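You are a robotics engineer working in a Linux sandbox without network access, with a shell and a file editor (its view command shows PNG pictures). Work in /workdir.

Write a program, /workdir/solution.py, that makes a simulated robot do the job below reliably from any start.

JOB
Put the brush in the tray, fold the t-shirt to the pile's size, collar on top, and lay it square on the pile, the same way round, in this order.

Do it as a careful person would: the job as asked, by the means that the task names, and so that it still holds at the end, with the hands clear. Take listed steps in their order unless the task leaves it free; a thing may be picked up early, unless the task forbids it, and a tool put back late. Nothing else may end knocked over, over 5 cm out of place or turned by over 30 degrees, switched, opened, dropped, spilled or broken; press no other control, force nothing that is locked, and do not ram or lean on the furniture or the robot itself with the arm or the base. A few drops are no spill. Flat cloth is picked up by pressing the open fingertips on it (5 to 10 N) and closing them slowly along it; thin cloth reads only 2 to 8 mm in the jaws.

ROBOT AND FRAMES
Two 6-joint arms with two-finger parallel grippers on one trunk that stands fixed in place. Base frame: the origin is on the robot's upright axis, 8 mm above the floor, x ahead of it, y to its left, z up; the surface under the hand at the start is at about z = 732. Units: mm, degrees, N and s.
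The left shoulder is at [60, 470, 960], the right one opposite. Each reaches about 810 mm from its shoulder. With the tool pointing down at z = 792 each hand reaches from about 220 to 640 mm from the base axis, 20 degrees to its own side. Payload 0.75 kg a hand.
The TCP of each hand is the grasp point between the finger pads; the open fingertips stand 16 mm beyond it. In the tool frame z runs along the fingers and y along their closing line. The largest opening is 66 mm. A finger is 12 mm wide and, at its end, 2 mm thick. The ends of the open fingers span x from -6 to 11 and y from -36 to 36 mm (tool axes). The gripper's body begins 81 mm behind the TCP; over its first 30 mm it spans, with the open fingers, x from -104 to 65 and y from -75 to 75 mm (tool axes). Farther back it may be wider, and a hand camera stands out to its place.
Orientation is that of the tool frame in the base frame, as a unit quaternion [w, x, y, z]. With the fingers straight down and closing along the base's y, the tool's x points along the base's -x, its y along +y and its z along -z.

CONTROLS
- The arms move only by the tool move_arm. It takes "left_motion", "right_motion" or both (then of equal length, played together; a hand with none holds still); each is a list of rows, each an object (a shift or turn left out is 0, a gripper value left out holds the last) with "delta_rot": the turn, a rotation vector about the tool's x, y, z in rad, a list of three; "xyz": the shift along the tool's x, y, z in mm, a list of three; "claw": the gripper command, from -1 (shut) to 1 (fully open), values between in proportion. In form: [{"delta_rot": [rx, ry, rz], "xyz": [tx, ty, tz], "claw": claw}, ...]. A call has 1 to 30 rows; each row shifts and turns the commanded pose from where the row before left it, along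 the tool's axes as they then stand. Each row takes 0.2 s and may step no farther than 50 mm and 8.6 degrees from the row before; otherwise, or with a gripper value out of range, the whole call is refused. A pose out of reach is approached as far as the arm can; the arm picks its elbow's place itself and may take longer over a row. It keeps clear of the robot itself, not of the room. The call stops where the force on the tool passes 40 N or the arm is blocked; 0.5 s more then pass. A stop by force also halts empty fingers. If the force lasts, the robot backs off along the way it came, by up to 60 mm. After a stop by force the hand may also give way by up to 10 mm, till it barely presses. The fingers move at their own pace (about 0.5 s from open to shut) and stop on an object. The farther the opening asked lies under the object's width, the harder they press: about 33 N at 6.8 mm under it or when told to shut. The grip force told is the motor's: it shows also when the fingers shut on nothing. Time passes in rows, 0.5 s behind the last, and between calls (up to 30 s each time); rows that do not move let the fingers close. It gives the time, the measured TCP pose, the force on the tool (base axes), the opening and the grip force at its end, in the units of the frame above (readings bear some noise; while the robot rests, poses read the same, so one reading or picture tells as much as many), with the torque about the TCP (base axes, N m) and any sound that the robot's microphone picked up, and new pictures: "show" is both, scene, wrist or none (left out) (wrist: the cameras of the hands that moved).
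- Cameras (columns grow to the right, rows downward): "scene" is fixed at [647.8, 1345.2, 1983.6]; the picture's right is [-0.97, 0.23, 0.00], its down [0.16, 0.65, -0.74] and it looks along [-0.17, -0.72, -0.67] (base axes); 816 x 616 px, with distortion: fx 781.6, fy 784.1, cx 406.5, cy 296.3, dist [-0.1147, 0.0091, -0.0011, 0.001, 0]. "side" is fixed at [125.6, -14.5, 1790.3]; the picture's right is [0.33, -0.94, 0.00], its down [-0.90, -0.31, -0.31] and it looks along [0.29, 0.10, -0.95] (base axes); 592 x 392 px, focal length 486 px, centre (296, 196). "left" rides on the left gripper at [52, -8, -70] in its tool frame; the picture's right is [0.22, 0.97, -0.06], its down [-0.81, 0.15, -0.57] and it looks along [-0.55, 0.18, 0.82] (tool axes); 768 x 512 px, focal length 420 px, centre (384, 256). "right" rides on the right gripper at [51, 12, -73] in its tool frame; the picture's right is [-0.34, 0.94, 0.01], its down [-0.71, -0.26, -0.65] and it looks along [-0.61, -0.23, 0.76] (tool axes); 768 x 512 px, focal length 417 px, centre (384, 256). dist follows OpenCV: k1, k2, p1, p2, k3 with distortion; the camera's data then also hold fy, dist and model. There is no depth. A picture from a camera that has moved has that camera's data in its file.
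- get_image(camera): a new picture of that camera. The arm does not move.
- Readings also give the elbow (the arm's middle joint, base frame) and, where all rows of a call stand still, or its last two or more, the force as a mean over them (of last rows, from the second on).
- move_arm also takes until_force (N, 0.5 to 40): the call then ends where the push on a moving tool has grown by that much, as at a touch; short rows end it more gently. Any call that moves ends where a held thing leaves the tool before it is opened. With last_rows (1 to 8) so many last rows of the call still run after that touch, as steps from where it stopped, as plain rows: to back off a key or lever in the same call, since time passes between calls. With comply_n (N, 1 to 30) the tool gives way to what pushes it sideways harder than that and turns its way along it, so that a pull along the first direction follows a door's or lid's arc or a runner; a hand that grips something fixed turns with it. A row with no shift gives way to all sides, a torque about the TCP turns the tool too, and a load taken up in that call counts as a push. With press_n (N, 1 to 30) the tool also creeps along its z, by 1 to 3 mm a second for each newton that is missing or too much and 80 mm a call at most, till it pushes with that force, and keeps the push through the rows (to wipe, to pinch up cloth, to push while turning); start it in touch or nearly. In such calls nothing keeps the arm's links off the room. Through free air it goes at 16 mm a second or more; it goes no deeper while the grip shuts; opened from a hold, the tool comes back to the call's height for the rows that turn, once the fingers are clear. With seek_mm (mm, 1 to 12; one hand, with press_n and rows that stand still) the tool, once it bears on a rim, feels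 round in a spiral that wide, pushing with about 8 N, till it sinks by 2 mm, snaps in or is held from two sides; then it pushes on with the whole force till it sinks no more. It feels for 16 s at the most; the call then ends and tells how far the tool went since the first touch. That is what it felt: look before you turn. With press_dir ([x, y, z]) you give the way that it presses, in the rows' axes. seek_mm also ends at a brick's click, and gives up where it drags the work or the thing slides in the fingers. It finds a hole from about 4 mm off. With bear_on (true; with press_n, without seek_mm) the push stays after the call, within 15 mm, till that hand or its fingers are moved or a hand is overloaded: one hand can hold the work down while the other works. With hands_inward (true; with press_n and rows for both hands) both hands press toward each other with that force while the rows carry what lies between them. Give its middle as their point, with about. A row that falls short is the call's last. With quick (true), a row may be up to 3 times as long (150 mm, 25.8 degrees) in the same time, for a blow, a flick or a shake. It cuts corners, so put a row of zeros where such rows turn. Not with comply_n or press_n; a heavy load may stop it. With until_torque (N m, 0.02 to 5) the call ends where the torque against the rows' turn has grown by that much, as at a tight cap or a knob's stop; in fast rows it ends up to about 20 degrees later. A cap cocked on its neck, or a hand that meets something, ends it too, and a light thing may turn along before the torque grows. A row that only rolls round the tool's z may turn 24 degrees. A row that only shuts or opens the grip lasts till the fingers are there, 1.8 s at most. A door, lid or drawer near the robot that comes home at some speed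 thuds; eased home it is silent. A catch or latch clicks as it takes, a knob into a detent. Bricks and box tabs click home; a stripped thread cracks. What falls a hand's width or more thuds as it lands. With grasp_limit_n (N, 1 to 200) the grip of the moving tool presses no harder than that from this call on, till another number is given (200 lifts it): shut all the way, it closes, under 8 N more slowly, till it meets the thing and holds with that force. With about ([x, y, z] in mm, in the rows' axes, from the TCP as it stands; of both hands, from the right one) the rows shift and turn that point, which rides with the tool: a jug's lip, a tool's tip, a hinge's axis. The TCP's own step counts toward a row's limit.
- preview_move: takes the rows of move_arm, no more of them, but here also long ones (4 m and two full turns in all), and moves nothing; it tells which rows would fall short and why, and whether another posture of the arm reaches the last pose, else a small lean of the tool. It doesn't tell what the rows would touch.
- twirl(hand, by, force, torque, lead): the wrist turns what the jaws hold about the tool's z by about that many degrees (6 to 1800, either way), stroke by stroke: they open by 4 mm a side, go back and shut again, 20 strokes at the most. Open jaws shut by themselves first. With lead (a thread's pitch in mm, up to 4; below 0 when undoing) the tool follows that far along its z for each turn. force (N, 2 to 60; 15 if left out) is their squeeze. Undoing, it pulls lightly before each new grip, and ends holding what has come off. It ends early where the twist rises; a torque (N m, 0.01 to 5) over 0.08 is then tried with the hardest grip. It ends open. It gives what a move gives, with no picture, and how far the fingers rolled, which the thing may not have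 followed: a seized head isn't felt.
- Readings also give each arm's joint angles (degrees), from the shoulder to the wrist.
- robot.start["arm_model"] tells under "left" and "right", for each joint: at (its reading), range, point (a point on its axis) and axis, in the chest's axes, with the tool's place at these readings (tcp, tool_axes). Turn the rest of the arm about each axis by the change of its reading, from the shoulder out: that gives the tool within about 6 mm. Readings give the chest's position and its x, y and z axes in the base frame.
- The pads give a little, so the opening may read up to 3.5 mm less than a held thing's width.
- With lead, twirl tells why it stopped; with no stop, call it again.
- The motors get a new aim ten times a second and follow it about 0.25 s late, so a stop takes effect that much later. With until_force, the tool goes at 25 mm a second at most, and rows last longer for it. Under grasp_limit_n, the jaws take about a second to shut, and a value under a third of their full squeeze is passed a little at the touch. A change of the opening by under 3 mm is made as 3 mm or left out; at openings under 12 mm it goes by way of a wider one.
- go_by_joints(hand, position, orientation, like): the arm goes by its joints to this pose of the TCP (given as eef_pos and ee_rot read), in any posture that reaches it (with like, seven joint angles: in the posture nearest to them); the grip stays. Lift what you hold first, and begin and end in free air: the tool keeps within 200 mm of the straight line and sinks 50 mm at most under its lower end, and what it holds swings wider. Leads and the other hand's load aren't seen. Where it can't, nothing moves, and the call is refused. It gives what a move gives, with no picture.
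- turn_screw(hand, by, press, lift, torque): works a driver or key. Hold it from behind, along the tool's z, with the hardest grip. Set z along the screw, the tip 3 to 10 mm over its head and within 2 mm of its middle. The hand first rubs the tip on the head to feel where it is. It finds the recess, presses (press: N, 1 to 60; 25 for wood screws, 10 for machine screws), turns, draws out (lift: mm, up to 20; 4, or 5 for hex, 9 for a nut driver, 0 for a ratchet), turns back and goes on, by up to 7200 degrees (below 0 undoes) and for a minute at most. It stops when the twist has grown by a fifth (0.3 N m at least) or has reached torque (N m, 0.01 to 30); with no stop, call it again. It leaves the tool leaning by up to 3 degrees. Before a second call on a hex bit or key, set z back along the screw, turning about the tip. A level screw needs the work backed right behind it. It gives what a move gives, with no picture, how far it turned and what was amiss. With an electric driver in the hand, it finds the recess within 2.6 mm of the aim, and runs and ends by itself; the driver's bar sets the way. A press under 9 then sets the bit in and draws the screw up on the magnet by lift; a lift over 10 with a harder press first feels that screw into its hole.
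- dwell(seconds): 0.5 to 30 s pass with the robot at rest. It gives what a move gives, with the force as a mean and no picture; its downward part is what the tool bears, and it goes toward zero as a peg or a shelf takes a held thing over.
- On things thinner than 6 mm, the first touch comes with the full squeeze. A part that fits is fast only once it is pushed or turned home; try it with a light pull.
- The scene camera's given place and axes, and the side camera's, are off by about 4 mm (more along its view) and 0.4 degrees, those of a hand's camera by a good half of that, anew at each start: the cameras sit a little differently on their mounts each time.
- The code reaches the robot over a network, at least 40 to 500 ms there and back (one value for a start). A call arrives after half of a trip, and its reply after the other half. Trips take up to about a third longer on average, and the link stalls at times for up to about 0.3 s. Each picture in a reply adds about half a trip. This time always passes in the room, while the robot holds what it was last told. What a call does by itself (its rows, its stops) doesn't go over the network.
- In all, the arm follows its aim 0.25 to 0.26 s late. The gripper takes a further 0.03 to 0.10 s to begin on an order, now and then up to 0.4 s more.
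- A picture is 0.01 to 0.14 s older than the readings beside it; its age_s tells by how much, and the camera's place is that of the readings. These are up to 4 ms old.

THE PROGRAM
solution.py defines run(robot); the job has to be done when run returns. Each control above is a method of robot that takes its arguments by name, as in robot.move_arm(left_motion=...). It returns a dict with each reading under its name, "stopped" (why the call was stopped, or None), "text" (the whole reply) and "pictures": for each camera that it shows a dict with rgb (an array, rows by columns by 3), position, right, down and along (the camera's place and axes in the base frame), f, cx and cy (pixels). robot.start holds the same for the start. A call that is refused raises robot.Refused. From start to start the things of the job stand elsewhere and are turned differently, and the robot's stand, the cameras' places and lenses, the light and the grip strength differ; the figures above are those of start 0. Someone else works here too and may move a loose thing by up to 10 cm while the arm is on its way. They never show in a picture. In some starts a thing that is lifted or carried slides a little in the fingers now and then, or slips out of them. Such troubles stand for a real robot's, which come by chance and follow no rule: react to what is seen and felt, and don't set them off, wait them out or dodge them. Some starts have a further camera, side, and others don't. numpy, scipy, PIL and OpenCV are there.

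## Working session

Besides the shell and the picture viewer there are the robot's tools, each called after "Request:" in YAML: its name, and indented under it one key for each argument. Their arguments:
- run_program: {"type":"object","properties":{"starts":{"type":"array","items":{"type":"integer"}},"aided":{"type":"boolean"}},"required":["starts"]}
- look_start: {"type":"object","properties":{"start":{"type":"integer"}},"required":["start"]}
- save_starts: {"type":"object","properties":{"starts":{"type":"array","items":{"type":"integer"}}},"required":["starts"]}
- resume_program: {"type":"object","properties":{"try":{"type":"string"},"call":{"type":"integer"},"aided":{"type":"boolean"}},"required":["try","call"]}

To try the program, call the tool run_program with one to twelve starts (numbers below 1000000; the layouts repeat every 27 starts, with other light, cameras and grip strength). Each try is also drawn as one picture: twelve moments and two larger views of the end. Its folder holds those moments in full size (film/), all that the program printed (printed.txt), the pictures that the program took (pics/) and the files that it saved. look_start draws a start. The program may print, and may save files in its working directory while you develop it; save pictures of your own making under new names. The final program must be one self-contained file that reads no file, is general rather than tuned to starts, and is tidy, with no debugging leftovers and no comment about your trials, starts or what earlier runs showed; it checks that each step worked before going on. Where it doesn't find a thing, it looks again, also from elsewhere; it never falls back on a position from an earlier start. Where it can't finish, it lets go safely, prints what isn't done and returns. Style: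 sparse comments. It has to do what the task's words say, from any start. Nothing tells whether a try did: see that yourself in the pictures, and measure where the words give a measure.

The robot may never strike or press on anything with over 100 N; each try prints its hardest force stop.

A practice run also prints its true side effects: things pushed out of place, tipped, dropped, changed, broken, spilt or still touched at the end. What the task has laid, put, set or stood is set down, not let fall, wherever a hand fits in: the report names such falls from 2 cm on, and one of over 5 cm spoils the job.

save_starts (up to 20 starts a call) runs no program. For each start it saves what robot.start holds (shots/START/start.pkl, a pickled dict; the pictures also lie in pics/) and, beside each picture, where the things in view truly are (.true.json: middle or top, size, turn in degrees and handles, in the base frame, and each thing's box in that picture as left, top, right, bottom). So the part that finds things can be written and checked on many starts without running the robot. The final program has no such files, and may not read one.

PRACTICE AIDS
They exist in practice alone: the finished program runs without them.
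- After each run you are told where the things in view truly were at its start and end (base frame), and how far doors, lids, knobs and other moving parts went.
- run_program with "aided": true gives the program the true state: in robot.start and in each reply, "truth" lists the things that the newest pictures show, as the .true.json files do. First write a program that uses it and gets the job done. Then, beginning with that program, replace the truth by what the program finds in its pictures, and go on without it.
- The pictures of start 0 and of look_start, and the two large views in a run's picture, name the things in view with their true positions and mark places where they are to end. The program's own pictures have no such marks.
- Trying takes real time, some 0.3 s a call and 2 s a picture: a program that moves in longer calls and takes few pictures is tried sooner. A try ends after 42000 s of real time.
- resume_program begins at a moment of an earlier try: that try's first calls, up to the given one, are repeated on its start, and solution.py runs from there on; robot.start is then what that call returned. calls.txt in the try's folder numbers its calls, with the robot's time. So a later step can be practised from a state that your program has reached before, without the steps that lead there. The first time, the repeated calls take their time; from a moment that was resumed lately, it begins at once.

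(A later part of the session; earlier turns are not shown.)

View /tmp/a.png

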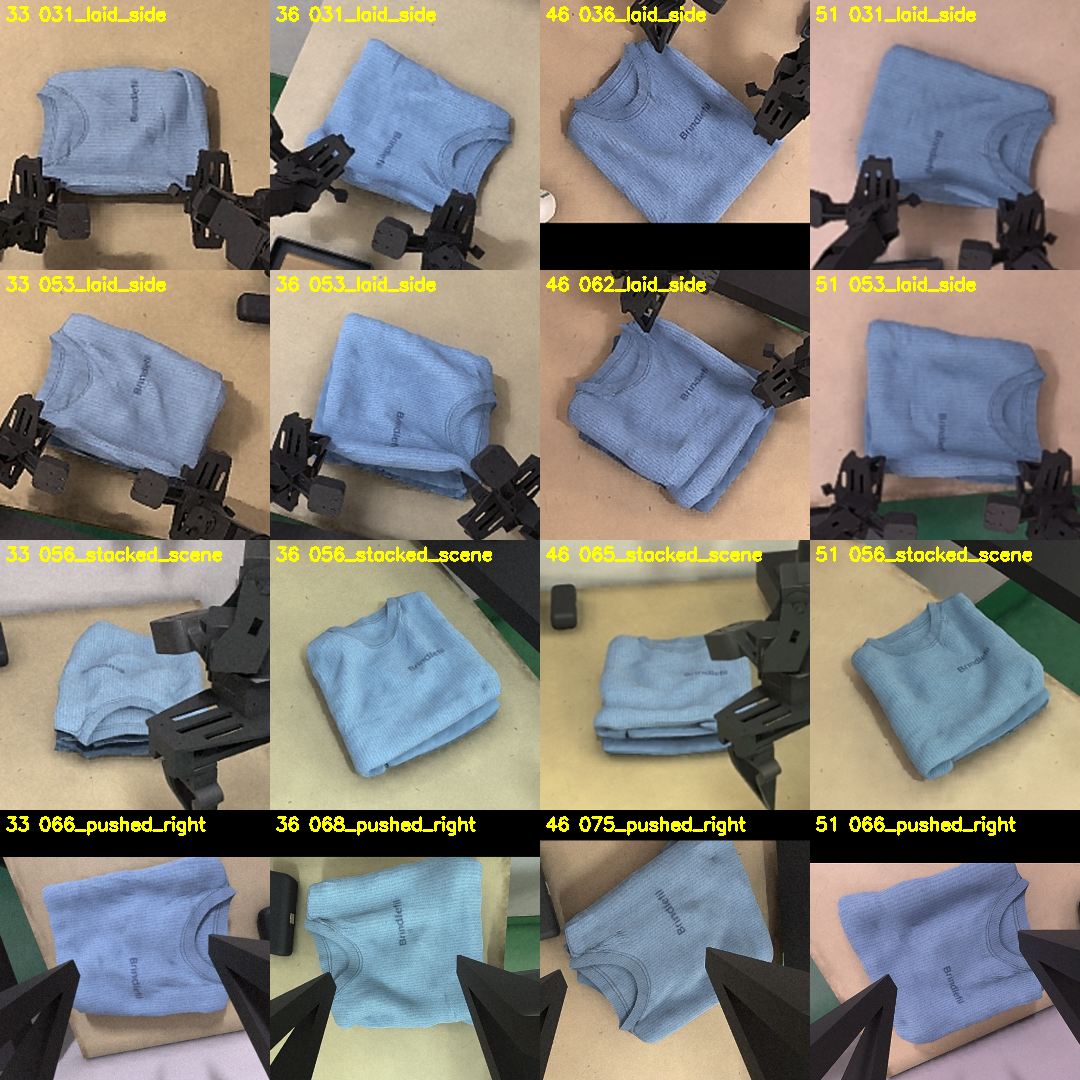

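```bash
cd /workdir && ls && wc -l src/*.py dev/*.py && cat build.sh
```

```text
build.sh
dev
old
pics
runs
shots
solution.py
src
start0
   179 src/a_geom.py
   179 src/b_plan.py
   187 src/c_arms.py
   324 src/d_eyes.py
   550 src/e_job.py
    22 dev/cal.py
    21 dev/camerr.py
     1 dev/cfg.py
    14 dev/chart.py
    22 dev/col.py
     8 dev/crop.py
    21 dev/e1.py
    18 dev/e10.py
    18 dev/e2.py
    22 dev/e3.py
    19 dev/e4.py
    20 dev/e5.py
    20 dev/e6.py
    20 dev/e7.py
    21 dev/e8.py
    31 dev/e9.py
    22 dev/exp.py
    25 dev/exp0.py
     6 dev/exp1.py
    11 dev/exp2.py
     8 dev/hang.py
    11 dev/jumps.py
    47 dev/kin.py
    77 dev/lib.py
    21 dev/loop.py
    56 dev/main.py
    14 dev/mont.py
    33 dev/offline.py
    12 dev/replay.py
    19 dev/ret.py
    30 dev/seg.py
    12 dev/showlog.py
    52 dev/spy.py
    21 dev/strokes.py
    34 dev/study.py
    11 dev/study2.py
    13 dev/study3.py
    21 dev/tmpl.py
    17 dev/tools.py
    19 dev/truth.py
    19 dev/view.py
    48 dev/vis0.py
  2376 total
#!/bin/sh
cd /workdir; S="src/a_geom.py src/b_plan.py src/c_arms.py src/d_eyes.py src/e_job.py"
if [ "$1" = final ]; then cat $S | grep -v 'NOTE(\|self\.score = \|self\.fits = ' > solution.py
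else echo "$1" > dev/cfg.py; cat $S dev/spy.py dev/main.py > solution.py; fi
python3 -c "exec(open('solution.py').read())"
```

```bash
cd /workdir && cat src/a_geom.py src/b_plan.py
```

```text
"""Put the brush in the tray, fold the t-shirt with both hands and lay it on the pile."""
import contextlib
import itertools
from collections import namedtuple

import cv2
import numpy as np
from scipy.ndimage import map_coordinates
from scipy.spatial.transform import Rotation

HANDS = ("left", "right")
SIDE = {"left": 1, "right": -1}
UP = np.array([0.0, 0.0, 1.0])

SHOULDER = {h: np.array([60.0, 470.0 * SIDE[h], 960.0]) for h in HANDS}
UPPER_ARM, FOREARM, WRIST_TO_TIP, TCP_TO_TIP, OPEN = 305.9, 300.0, 216.0, 16.0, 66.0
DECK_FRONT, DECK_TOP, ELBOW_ROOM, TABLE_HEIGHT = 182.0, 856.0, 685.0, 736.0
UNFIT = 1000.0
LOWEST_UPPER_ARM = np.radians(8.8)
HAND_CORNERS = np.array([[65, 0, -82], [-104, 0, -112], [-125, 0, -150], [0, 75, -100], [0, -75, -100],
                         [0, 50, -45], [0, -50, -45], [40, 0, -230], [-40, 0, -230]])

# A hand's pose is given by the point between its fingertips and the tool's axes.
Pose = namedtuple("Pose", "tip axes")


class Trouble(Exception):
    """A step cannot be finished."""


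# ---------------------------------------------------------------- geometry

def dot(a, b):
    return (a * b).sum(-1)


def norm(a):
    return np.linalg.norm(a, axis=-1)


def wrap(angle, period=360):
    return (angle + period / 2) % period - period / 2


def heading(angle):
    return np.stack([np.cos(np.radians(angle)), np.sin(np.radians(angle))], -1)


def bearing(v):
    return np.degrees(np.arctan2(v[1], v[0]))


def point(xy, z):
    return np.array([xy[0], xy[1], z], float)


def turn(axis, angle):
    return Rotation.from_euler(axis, angle, degrees=True).as_matrix()


def down(yaw=0, pitch=0, roll=0):
    """Fingers down, the camera looking toward yaw; pitch leans them that way, roll to the left of it."""
    return turn("z", yaw) @ np.diag([-1.0, 1.0, -1.0]) @ turn("YX", [-pitch, -roll])


def to_world(place, local):
    """A place is x, y and a heading; local points lie along that heading and to its left."""
    local, ahead = np.asarray(local, float), heading(place[..., 2])
    return place[..., :2] + local[..., :1] * ahead + local[..., 1:] * ahead[..., ::-1] * (-1, 1)


def to_local(place, xy):
    c, s = heading(place[2])
    return (np.asarray(xy, float) - place[:2]) @ np.array([[c, -s], [s, c]])


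def shifted(place, ahead, left=0, angle=0):
    return np.append(to_world(place, (ahead, left)), place[2] + angle)


def mirrored(half):
    return np.array(half + [(a, -b) for a, b in half[::-1] if b], float)


def rectangle(length, width, corner=0.5):
    a, b = length / 2, width / 2
    return mirrored([(a, b - corner), (a - corner, b), (corner - a, b), (-a, b - corner)])


def nearest_on(outline, points):
    """For each point: how deep it lies inside a counter-clockwise outline, the nearest spot and its inward normal."""
    edge = np.roll(outline, -1, 0) - outline
    d = points[:, None] - outline
    offsets = d - np.clip(dot(d, edge) / dot(edge, edge), 0, 1)[..., None] * edge
    offset = offsets[np.arange(len(points)), dot(offsets, offsets).argmin(1)]
    left = edge[:, 0] * d[..., 1] > edge[:, 1] * d[..., 0]
    crossed = ((d[..., 1] < 0) != (d[..., 1] < edge[:, 1])) & (left == (edge[:, 1] > 0))
    depth = np.where(crossed.sum(1) % 2, 1, -1) * (norm(offset) + 1e-9)
    return depth, points - offset, offset / depth[:, None]


def gap_between(a, b):
    """Clearance between two convex outlines; a may be a stack of shifted copies."""
    first = a.reshape(-1, *a.shape[-2:])[0]
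    edges = np.vstack([np.roll(p, -1, 0) - p for p in (first, b)])
    normals = (edges[:, ::-1] * [1, -1] / norm(edges)[:, None]).T
    pa, pb = a @ normals, b @ normals
    return np.maximum(pa.min(-2) - pb.max(0), pb.min(0) - pa.max(-2)).max(-1)


def linkage(hand, tip, axes):
    """A point and the axis of each joint, elbow up, for these poses."""
    along, shoulder = np.broadcast_to(axes[..., 2], tip.shape), SHOULDER[hand]
    wrist = tip - WRIST_TO_TIP * along
    d = wrist - shoulder
    r, span = norm(d[..., :2]), norm(d)
    fold = np.arccos(np.clip((span ** 2 + FOREARM ** 2 - UPPER_ARM ** 2) / (2 * span * FOREARM), -1, 1))
    slope, out = (np.arctan2(d[..., 2], r) - fold)[..., None], d * [1, 1, 0] / r[..., None]
    ahead, beside = np.cos(slope) * out + np.sin(slope) * UP, np.cross(UP, out)
    hinge = np.cross(ahead, along) + 1e-9 * beside
    return ((shoulder, shoulder, wrist - FOREARM * ahead, wrist, wrist, wrist),
            (UP, beside, beside, ahead, hinge / norm(hinge)[..., None], along))


def misread(joints, errors):
    """Turn and shift from where a hand is read to where it is, given six joint offsets and the base's shift."""
    turns = Rotation.from_rotvec(np.array(joints[1]) * errors[:6, None], degrees=True).as_matrix()
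    swing, shift = np.eye(3), errors[6:]
    for pivot, step in zip(joints[0], turns):
        swing, shift = swing @ step, shift + swing @ (pivot - step @ pivot)
    return swing, shift


def reach_left(d):
    """How much farther a wrist could go that lies at d from its shoulder."""
    r, z = norm(d[..., :2]), d[..., 2]
    from_elbow = np.hypot(r - UPPER_ARM * np.cos(LOWEST_UPPER_ARM), z - UPPER_ARM * np.sin(LOWEST_UPPER_ARM))
    return np.where(np.arctan2(z, r) > LOWEST_UPPER_ARM, UPPER_ARM + FOREARM - norm(d), FOREARM - from_elbow)


def last_joint(hand, joints, axes):
    hinge = joints[1][4]
    return -SIDE[hand] * np.degrees(np.arctan2(dot(hinge, axes[..., 0]), dot(hinge, axes[..., 1])))


def slack(joints, twist):
    """Room (about mm) left to the arm's reach and to the limits of its joints."""
    (shoulder, _, _, wrist, _, _), (_, beside, _, ahead, hinge, along) = joints
    d = wrist - shoulder
    roll, bend = np.degrees(np.arccos(np.clip([dot(hinge, beside), dot(along, ahead)], -1, 1)))
    return np.min([reach_left(d), norm(d[..., :2]) - 90, norm(d) - 130,
                   2 * (140 - roll), 3 * (122 - bend), 4 * (bend - 8), 4 * (166 - abs(twist))], 0)


def cramp(room, refusal=UNFIT):
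    """A cost that is nothing with room to spare and rises steeply as it runs out."""
    return (np.maximum(35 - room, 0) / 20) ** 2 + (room < 5) * refusal


def box(place, half, top):
    """An obstacle, as a function that gives the cost of points near it."""
    def cost(points):
        beside = abs(to_local(place, points[..., :2])) - half
        return cramp(2 * np.maximum(np.maximum(beside[..., 0], beside[..., 1]), points[..., 2] - top))
    return cost


def off_deck(points):
    return np.maximum(points[..., 0] - DECK_FRONT, points[..., 2] - DECK_TOP).min(-1)


def strain(hand, tip, axes, obstacles, twist_near=0):
    """The cost of a pose, its last joint turned toward twist_near, by its nearness to limits and obstacles."""
    joints = linkage(hand, tip, axes)
    twist = twist_near + wrap(last_joint(hand, joints, axes) - twist_near)
    corners = tip[..., None, :] + HAND_CORNERS @ np.swapaxes(axes, -1, -2)
    elbow = joints[0][2] - 55 * np.cross(joints[1][1], UP) + (0, 45 * SIDE[hand], 0)
    room = np.min([slack(joints, twist), 2 * off_deck(corners), 2 * (ELBOW_ROOM - abs(elbow[..., 1]))], 0)
    return np.max([cramp(room)] + [np.maximum(cost(corners).max(-1), cost(elbow)) for cost in obstacles], 0)


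# ---------------------------------------------------------------- two-handed routes

# One station of both hands along a fold line. The place's heading points from that line into the shirt;
# roll is the lean wanted that way, leeway how far it may be missed, and tilt how much higher the left hand is.
Station = namedtuple("Station", "place z roll leeway tilt", defaults=[0])

FACINGS = np.array([-90, 90])
ROLLS, PITCHES, SKEWS = np.arange(-10, 81, 10), np.arange(-30, 51, 10), np.arange(-30, 31, 10)
LEANS = {h: np.array([[[[turn("y", -roll) @ down(facing * SIDE[h] + skew, pitch) for skew in SKEWS]
                        for pitch in PITCHES] for roll in ROLLS] for facing in FACINGS]) for h in HANDS}
LEAN_STEPS = [np.where(abs(d) > most, UNFIT, (d / scale) ** 2) for d, scale, most in (
    (ROLLS[:, None] - ROLLS, 25, 20), (PITCHES[:, None] - PITCHES, 8, 10), (SKEWS[:, None] - SKEWS, 14, 10))]


def cheapest_leans(costs):
    """Cheapest smooth sequence through costs[station, facing, roll, pitch, skew]."""
    totals = [costs[0]]
    for cost in costs[1:]:
        best = totals[-1]
        for step in LEAN_STEPS:
            best = (np.moveaxis(best, 1, -1)[..., None] + step).min(-2)
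        totals.append(best + cost)
    picks, change = [], 0
    for total in totals[::-1]:
        facing, i, j, k = pick = np.unravel_index(np.argmin(total + change), total.shape)
        picks.append(pick)
        change = sum(np.ix_(1e9 * (np.arange(2) != facing), LEAN_STEPS[0][i], LEAN_STEPS[1][j], LEAN_STEPS[2][k]))
    return totals[-1].min(), picks[::-1]


def route(stations, grips, obstacles, facing_as=None):
    """Cost and poses of both hands through the stations; grips tells where each holds along the line."""
    frames = turn("z", [[s.place[2]] for s in stations])
    roll, pitch, skew = np.ix_(ROLLS, PITCHES, SKEWS)
    liking = np.array([((roll - s.roll) / (s.leeway + 0.3)) ** 2 + (skew / (s.leeway + 12)) ** 2
                       + (pitch / (2 * s.leeway + 22)) ** 2 for s in stations])[:, None]
    # Each hand keeps to its own side of a plane between them, which leans toward the robot as they do.
    parting = np.array([(0, 1, -0.45 * heading(s.place[2])[1]) for s in stations])
    tips, costs, bulge = {}, {}, {}
    for h in HANDS:
        tips[h] = np.array([point(to_world(s.place, (0, grips[h])), s.z + SIDE[h] * s.tilt / 2) for s in stations])
        axes = frames[:, None, None, None, None] @ LEANS[h]
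        everywhere = np.broadcast_to(tips[h][:, None, None, None, None], axes.shape[:-1])
        twists = np.array([50 + SIDE[h] * s.place[2] + FACINGS for s in stations])[..., None, None, None]
        costs[h] = liking + strain(h, everywhere, axes, obstacles, twists)
        if facing_as:
            costs[h][0, axes[0, ..., 0] @ facing_as[h].axes[:, 0] < 0] += 100 * UNFIT
        bulge[h] = (-SIDE[h] * np.einsum("si,...ij->s...j", parting, LEANS[h]) @ HAND_CORNERS.T).max(-1)
    between = grips["left"] - grips["right"] - 12
    options = []
    for share in (0.3, 0.4, 0.5, 0.6, 0.7):
        options.append({h: cheapest_leans(costs[h] + UNFIT * (bulge[h] > part * between))
                        for h, part in zip(HANDS, (share, 1 - share))})
    best = min(options, key=lambda o: o["left"][0] + o["right"][0])
    poses = {h: [Pose(tip, frame @ LEANS[h][pick]) for tip, frame, pick in zip(tips[h], frames, best[h][1])]
             for h in HANDS}
    return best["left"][0] + best["right"][0], poses


# Rows of: distance ahead of the folded shirt's middle, height, roll, leeway.
# LAY lowers the hanging shirt in a Z, so that both sides end up under its front. TAKE slides under its near edge.
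HALF_WIDTH, PINCH_LINE = 114, 127
LAY = [(-143, 425, 35, 40), (-23, 365, 40, 40), (40, 298, 45, 35), (97, 228, 50, 30), (83, 174, 50, 30),
       (0, 127, 40, 25), (-57, 74, 40, 20), (-91, 22, 40, 12)]
SLANT = (1, 1, 1, 0.8, 0.55, 0.3, 0.1, 0)
TAKE = [(-HALF_WIDTH - 5, 70, 40, 20), (-HALF_WIDTH - 5, 22, 40, 8), (25 - HALF_WIDTH, 8, 40, 6), (-82, 70, 40, 30)]
EDGE_GRIPS = {h: 110 * SIDE[h] for h in HANDS}


def stations_over(place, z, rows):
    return [Station(shifted(place, ahead), z + height, roll, leeway) for ahead, height, roll, leeway in rows]


def laying(place, z, collar_side, tilt, yaw=0):
    """The stiff bottom end takes up more cloth in the far fold, so it may start out higher and farther ahead."""
    pivot = np.array([HALF_WIDTH, 100 * collar_side])
    return [Station(shifted(shifted(place, *pivot, yaw * collar_side * share), *((ahead, 0) - pivot)),
                    z + height, roll, leeway, -collar_side * tilt * share)
            for (ahead, height, roll, leeway), share in zip(LAY, SLANT)]


def first_fold(line, spot, z, collar_side):
    """Stations that pinch the flat shirt on a fold line, lift and turn it, and lay it down at spot."""
    lay = laying(spot, z, collar_side, 8, 3)
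    lift = [Station(line + share * (lay[0].place - line), z + 60 + (lay[0].z - z - 60) * share ** 1.3,
                    min(35, 70 * share), 35) for share in (0, 0.2, 0.4, 0.6, 0.8)]
    return [Station(line, z + 45, 0, 10), Station(line, z - 8, 0, 0)] + lift + lay


def second_fold(spot, goal, z, top, collar_side):
    """Stations that take the folded shirt by its near edge, lift it clear and lay it on the pile."""
    lay, high = laying(goal, top, collar_side, 3), shifted(spot, -100)
    lift = [Station(shifted(spot, -55), z + 250, 45, 35), Station(high, z + 415, 40, 40),
            Station((high + lay[0].place) / 2, lay[0].z + 25, 40, 40)]
    return stations_over(spot, z, TAKE) + lift + lay


# ---------------------------------------------------------------- sliding the pile

# A contact is a spot and the direction of the force, in the pile's axes, and the radius of gyration that goes with
# it. Stances are tool axes for a force along x, each with its dislike. Dragging presses on the pile's top;
# pushing meets its side just above the table, which leaves a shirt on it undisturbed.
Way = namedtuple("Way", "contacts axes dislike run_up")
TOP = [(x, y, angle, 136) for x in (-95, 0, 95) for y in (-62, 0, 62)
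       for angle in range(0, 360, 30) if heading(angle) @ (x, y) > -10]
SIDES = ([(x, -117 * side, 90 * side, 120) for x in range(-108, 109, 27) for side in (1, -1)]
         + [(x, y, angle, 120) for x, angle in ((-146, 0), (152, 180)) for y in range(-81, 82, 27)])
UPRIGHT = [(down(yaw, pitch), abs(pitch) / 15) for yaw in range(0, 360, 45) for pitch in (-15, 0, 15)]
LEANING = [(down(90 - 90 * flip, flip * lean, roll), ((lean - 34) / 11) ** 2 + (roll / 20) ** 2)
           for flip in (1, -1) for lean in (10, 18, 26, 34) for roll in range(-28, 29, 14)]
DRAGGING = Way(np.array(TOP), *map(np.array, zip(*UPRIGHT)), 0)
PUSHING = Way(np.array(SIDES), *map(np.array, zip(*LEANING)), 30)
RIM = mirrored([(141, 0), (141, 62), (122, 112), (0, 112), (-141, 110), (-141, 0)])
LENGTHS = np.array([-20, 16, 26, 38, 52, 68, 86, 106, 128, 152, 180])
MESH = np.array([15.0, 15.0, 6.0])


def slid(places, contacts, length):
    """The pile's places after strokes of this length: it moves along the force and turns with its lever."""
    x, y, angle, gyration = contacts.T
    swing = np.degrees(length * dot(heading(angle), np.stack([-y, x], -1)) / gyration ** 2)
    chord = (length * np.sinc(swing / 360))[..., None] * heading(angle + swing / 2)
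    return np.concatenate([to_world(places, chord), (places[..., 2] + swing)[..., None]], -1)


def blurred(table, sigma):
    """A smoothed copy of a table, on a mesh three times as fine."""
    for n in table.shape:
        weights = np.exp(-((np.arange(n)[:, None] - np.arange(3 * n) / 3) / sigma) ** 2 / 2)
        table = np.tensordot(table, weights / weights.sum(0), (0, 0))
    return table


class Course:
    """The cost, in strokes, of sliding the pile to a goal from any place on the way, found by value iteration."""

    def __init__(self, start, goal, contacts, toll):
        self.goal, self.contacts = goal, contacts
        way = np.round(self.amiss(start) / MESH)
        self.low, self.shape = np.minimum(way, 0) - 9, abs(way).astype(int) + 19
        self.toll = lambda at, contact: toll(at, contact) + (abs(self.amiss(at) / MESH - way / 2) > abs(way) / 2 + 8.5).any(-1)
        places = goal + MESH * (self.low + np.indices(self.shape).reshape(3, -1).T)
        strokes = []
        for contact in contacts:
            ends = slid(places, contact, LENGTHS[:, None])
            strokes.append((self.cells(ends, 3), self.price(self.toll(places, contact)[self.cells(ends, 1)])))
        value = staying = self.regret(places)
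        for _ in range(12):
            # The longer a stroke, the farther it may go astray.
            self.expected = np.float32([blurred(value.reshape(self.shape), 0.5 + abs(length) / 240).ravel() for length in LENGTHS])
            value = np.min([staying] + [self.cost(*stroke).min(0) for stroke in strokes], 0)

    def amiss(self, places):
        return np.concatenate([places[..., :2] - self.goal[:2], wrap(places[..., 2:] - self.goal[2])], -1)

    def cells(self, places, fineness):
        cells = np.round(fineness * (self.amiss(places) / MESH - self.low)).astype(int)
        return np.int32(np.ravel_multi_index(np.moveaxis(cells, -1, 0), fineness * self.shape, "clip"))

    def regret(self, places):
        off = norm(self.amiss(places) / (16, 16, 7))
        return np.minimum(off ** 3, 16 * off)

    @staticmethod
    def price(tolls):
        """The first length only stands for the run-up."""
        return np.float32(np.where(LENGTHS > 0, 1, UNFIT)[:, None] + np.cumsum(tolls * np.gradient(LENGTHS)[:, None], 0))

    def cost(self, cells, price):
        return price + np.take_along_axis(self.expected, cells, 1)

    def strokes(self, place):
        """Expected gain, contact and length of the most promising strokes from a place."""
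        ends = slid(place, self.contacts, LENGTHS[:, None])
        gains = self.regret(place) - self.cost(self.cells(ends, 3), self.price(self.toll(ends, self.contacts)))
        best = np.unravel_index(np.argsort(-gains, None)[:60], gains.shape)
        return [(gains[i, j], self.contacts[j], LENGTHS[i]) for i, j in zip(*best)]
```

```bash
cd /workdir && cat src/c_arms.py
```

```text
# ---------------------------------------------------------------- moving the arms

def glide(a, b, share):
    swing = Rotation.from_matrix(a.axes.T @ b.axes).as_rotvec()
    return Pose(a.tip + share * (b.tip - a.tip), a.axes @ Rotation.from_rotvec(share * swing).as_matrix())


def moved(pose, shift):
    return Pose(pose.tip + shift, pose.axes)


def raised(pose, by):
    return moved(pose, by * UP)


def withdrawn(pose, by):
    return moved(pose, -by * pose.axes[:, 2])


def gaping(pose, by):
    """The pose that keeps a leaning hand's lower fingertip in place when the hand opens by so much."""
    return moved(pose, by / 2 * pose.axes[:, 1] * np.sign(pose.axes[2, 1]))


def within_reach(hand, pose):
    """Leans the tool a little about its tip, if the arm's length or the robot's deck would stop it otherwise."""
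    for _ in range(15):
        d = pose.tip - WRIST_TO_TIP * pose.axes[:, 2] - SHOULDER[hand]
        if reach_left(d) < 2:
            swing = Rotation.from_rotvec(np.cross(d, UP) / norm(d[:2]), degrees=True).as_matrix()
        elif off_deck(pose.tip + HAND_CORNERS @ pose.axes.T) < 6:
            swing = turn("y", 2)
        else:
            break
        pose = Pose(pose.tip, swing @ pose.axes)
    return pose


def within_twist(hand, path):
    """Rolls the tool back wherever the path would run the last joint to its end."""
    tips, axes = map(np.array, zip(*path))
    twists = np.degrees(np.unwrap(np.radians(last_joint(hand, linkage(hand, tips, axes), axes))))
    excess = SIDE[hand] * (twists - twists.clip(-171, 171))
    return path[:1] + [Pose(p.tip, p.axes @ turn("z", e)) for p, e in zip(path[1:], excess[1:])]


def paced(routes, step, swing):
    """Resamples routes of equal length, so that no hand shifts by over step mm or turns by over swing rad at a time."""
    lengths = np.max([[max(norm(b.tip - a.tip) / step, Rotation.from_matrix(a.axes.T @ b.axes).magnitude() / swing)
                       for a, b in zip(r, r[1:])] for r in routes.values()], 0) + 1e-6
    marks = np.append(0, np.cumsum(lengths))
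    spots = np.linspace(0, marks[-1], int(np.ceil(marks[-1])) + 1)[1:]
    spots = np.interp(spots, marks, np.arange(len(marks))) - 1e-9
    return {h: r[:1] + [glide(r[int(s)], r[int(s) + 1], s % 1) for s in spots] for h, r in routes.items()}


def lean_and_yaw(axes):
    pivot = np.cross(axes[:, 2], UP)
    lean = pivot / max(norm(pivot), 1e-9) * np.arccos(np.clip(-axes[2, 2], -1, 1))
    return lean, bearing(-Rotation.from_rotvec(-lean).apply(axes[:, 0]))


def flight(hand, a, b, floor, obstacles):
    """Waypoints from a to b that stay above floor and turn the wrist the way its limits allow."""
    (lean_a, yaw_a), (lean_b, yaw_b) = lean_and_yaw(a.axes), lean_and_yaw(b.axes)
    start, end = (point(p.tip, max(p.tip[2], floor)) for p in (a, b))
    s = np.linspace(0, 1, 25)[:, None]
    arch, short = 4 * s * (1 - s), wrap(yaw_b - yaw_a)
    options = []
    for sweep, upright, bow in itertools.product((short, short - 360 * np.sign(short)), (0, 1), (0, 70, -70)):
        tips = start + s * (end - start) + arch * (bow, 0, 0)
        leans = Rotation.from_rotvec((lean_a + s * (lean_b - lean_a)) * (1 - upright * arch))
        axes = leans.as_matrix() @ turn("z", yaw_a + s * sweep) @ down()
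        cost = strain(hand, tips, axes, obstacles).mean() + abs(sweep) / 100 + 0.2 * upright + abs(bow) / 300
        options.append((cost, [Pose(*p) for p in zip(tips, axes)]))
    return min(options, key=lambda o: o[0])[1] + [b]


class Arms:
    """Moves the hands to true poses, allowing for the joint offsets that the cameras have shown."""

    def __init__(self, robot, belief):
        self.robot, self.belief, self.state = robot, belief, robot.start
        self.command = {h: self.reading(h) for h in HANDS}

    def reading(self, hand):
        axes = Rotation.from_quat(np.roll(self.state[hand + "_ee_rot"], -1)).as_matrix()
        return Pose(np.array(self.state[hand + "_eef_pos"]) + TCP_TO_TIP * axes[:, 2], axes)

    def as_true(self, hand, read):
        swing, shift = misread(linkage(hand, *read), self.belief[hand + " arm"])
        return Pose(swing @ read.tip + shift, swing @ read.axes)

    def as_read(self, hand, true):
        swing, shift = misread(linkage(hand, *true), -self.belief[hand + " arm"])
        return within_reach(hand, Pose(swing @ true.tip + shift, swing @ true.axes))

    def pose(self, hand):
        return self.as_true(hand, self.reading(hand))

    def aim(self, hand):
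        return self.as_true(hand, self.command[hand])

    def width(self, hand):
        return self.state[hand + "_width"]

    def push(self, hand):
        return self.state[hand + "_ft_force"][2]

    def play(self, paths, widths=None):
        """One row for each pose, as read, of the paths. Tells whether all of them ran."""
        count = len(next(iter(paths.values())))
        for first in range(0, count, 30):
            motions = {h + "_motion": [] for h in paths}
            for h, i in itertools.product(paths, range(first, min(first + 30, count))):
                a, b = self.command[h], paths[h][i]
                shift = b.tip - a.tip - TCP_TO_TIP * (b.axes - a.axes)[:, 2]
                row = {"xyz": (shift @ a.axes).round(4).tolist(),
                       "delta_rot": Rotation.from_matrix(a.axes.T @ b.axes).as_rotvec().round(7).tolist()}
                if widths:
                    row["claw"] = float(min(2 * widths[min(i, len(widths) - 1)] / OPEN - 1, 1))
                motions[h + "_motion"].append(row)
                self.command[h] = b
            self.state = self.robot.move_arm(**motions)
            if self.state["stopped"] or "out of reach" in self.state["text"]:
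                for h in paths:
                    self.restart(h)
                return False
        return True

    def restart(self, hand):
        """After a broken-off move the commanded pose is not known; this sets it to where the hand is."""
        self.command[hand] = self.reading(hand)
        position, orientation, like = (list(self.state[hand + key]) for key in ("_eef_pos", "_ee_rot", "_joint angles"))
        with contextlib.suppress(self.robot.Refused):
            self.state = self.robot.go_by_joints(hand=hand, position=position, orientation=orientation, like=like)

    def follow(self, routes, step=45, width=None):
        """Takes the hands through their waypoints together, by at most step mm a row."""
        routes = {h: [self.command[h]] + [self.as_read(h, p) for p in waypoints] for h, waypoints in routes.items()}
        routes = {h: within_twist(h, path) for h, path in paced(routes, 15, 0.06).items()}
        return self.play({h: path[1:] for h, path in paced(routes, step, 0.14).items()}, None if width is None else [width])

    def move(self, goals, **options):
        return self.follow({h: [goal] for h, goal in goals.items()}, **options)

    def carry(self, routes, step):
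        """Follows the routes; if they are broken off, goes on from the nearest waypoint."""
        while all(routes.values()) and not self.follow(routes, step):
            passed = np.argmin(sum(norm([p.tip for p in r] - self.pose(h).tip) for h, r in routes.items()))
            routes = {h: r[passed + 1:] for h, r in routes.items()}

    def trace(self, hand, parts, step):
        """Follows a path part by part, aiming off by as much as the hand has strayed."""
        offset = np.zeros(3)
        for part in parts:
            if not self.follow({hand: [moved(p, offset) for p in part]}, step):
                return
            NOTE(self, "pushed", {hand: part[-1]}, (), offset.round())
            offset = (offset + 0.8 * (part[-1].tip - self.pose(hand).tip)).clip(-14, 14)

    def grip(self, hand, width):
        self.play({hand: [self.command[hand]]}, [width])

    def settle(self, goals, within=3, along=(1, 1, 1)):
        """Makes up for most of what the soft joints leave the hands short of their goals."""
        short = {h: (goal.tip - self.pose(h).tip) * along for h, goal in goals.items()}
        aims = {h: Pose(self.aim(h).tip + 0.7 * d.clip(-25, 25), goals[h].axes) for h, d in short.items() if norm(d) > within}
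        if aims:
            self.move(aims, step=20)

    def fly(self, goals, floor, obstacles, width=None):
        for step in (45, 20):
            if self.follow({h: flight(h, self.aim(h), goal, floor, obstacles) for h, goal in goals.items()}, step, width):
                return True
        return all(norm(self.pose(h).tip - goal.tip) < 25 for h, goal in goals.items())

    def touch_down(self, goals, force, most=30):
        """Lowers the hands slowly to where they should touch, and on until each bears down with about this force."""
        sunk = dict.fromkeys(goals, 0.5 * force)
        moving = goals
        while moving and self.move({h: raised(goals[h], -sunk[h]) for h in moving}, step=8):
            moving = [h for h in goals if self.push(h) < force - 2 and sunk[h] < most]
            sunk.update({h: sunk[h] + np.clip(0.7 * (force - self.push(h)), 4, 7) for h in moving})
        return sunk
```

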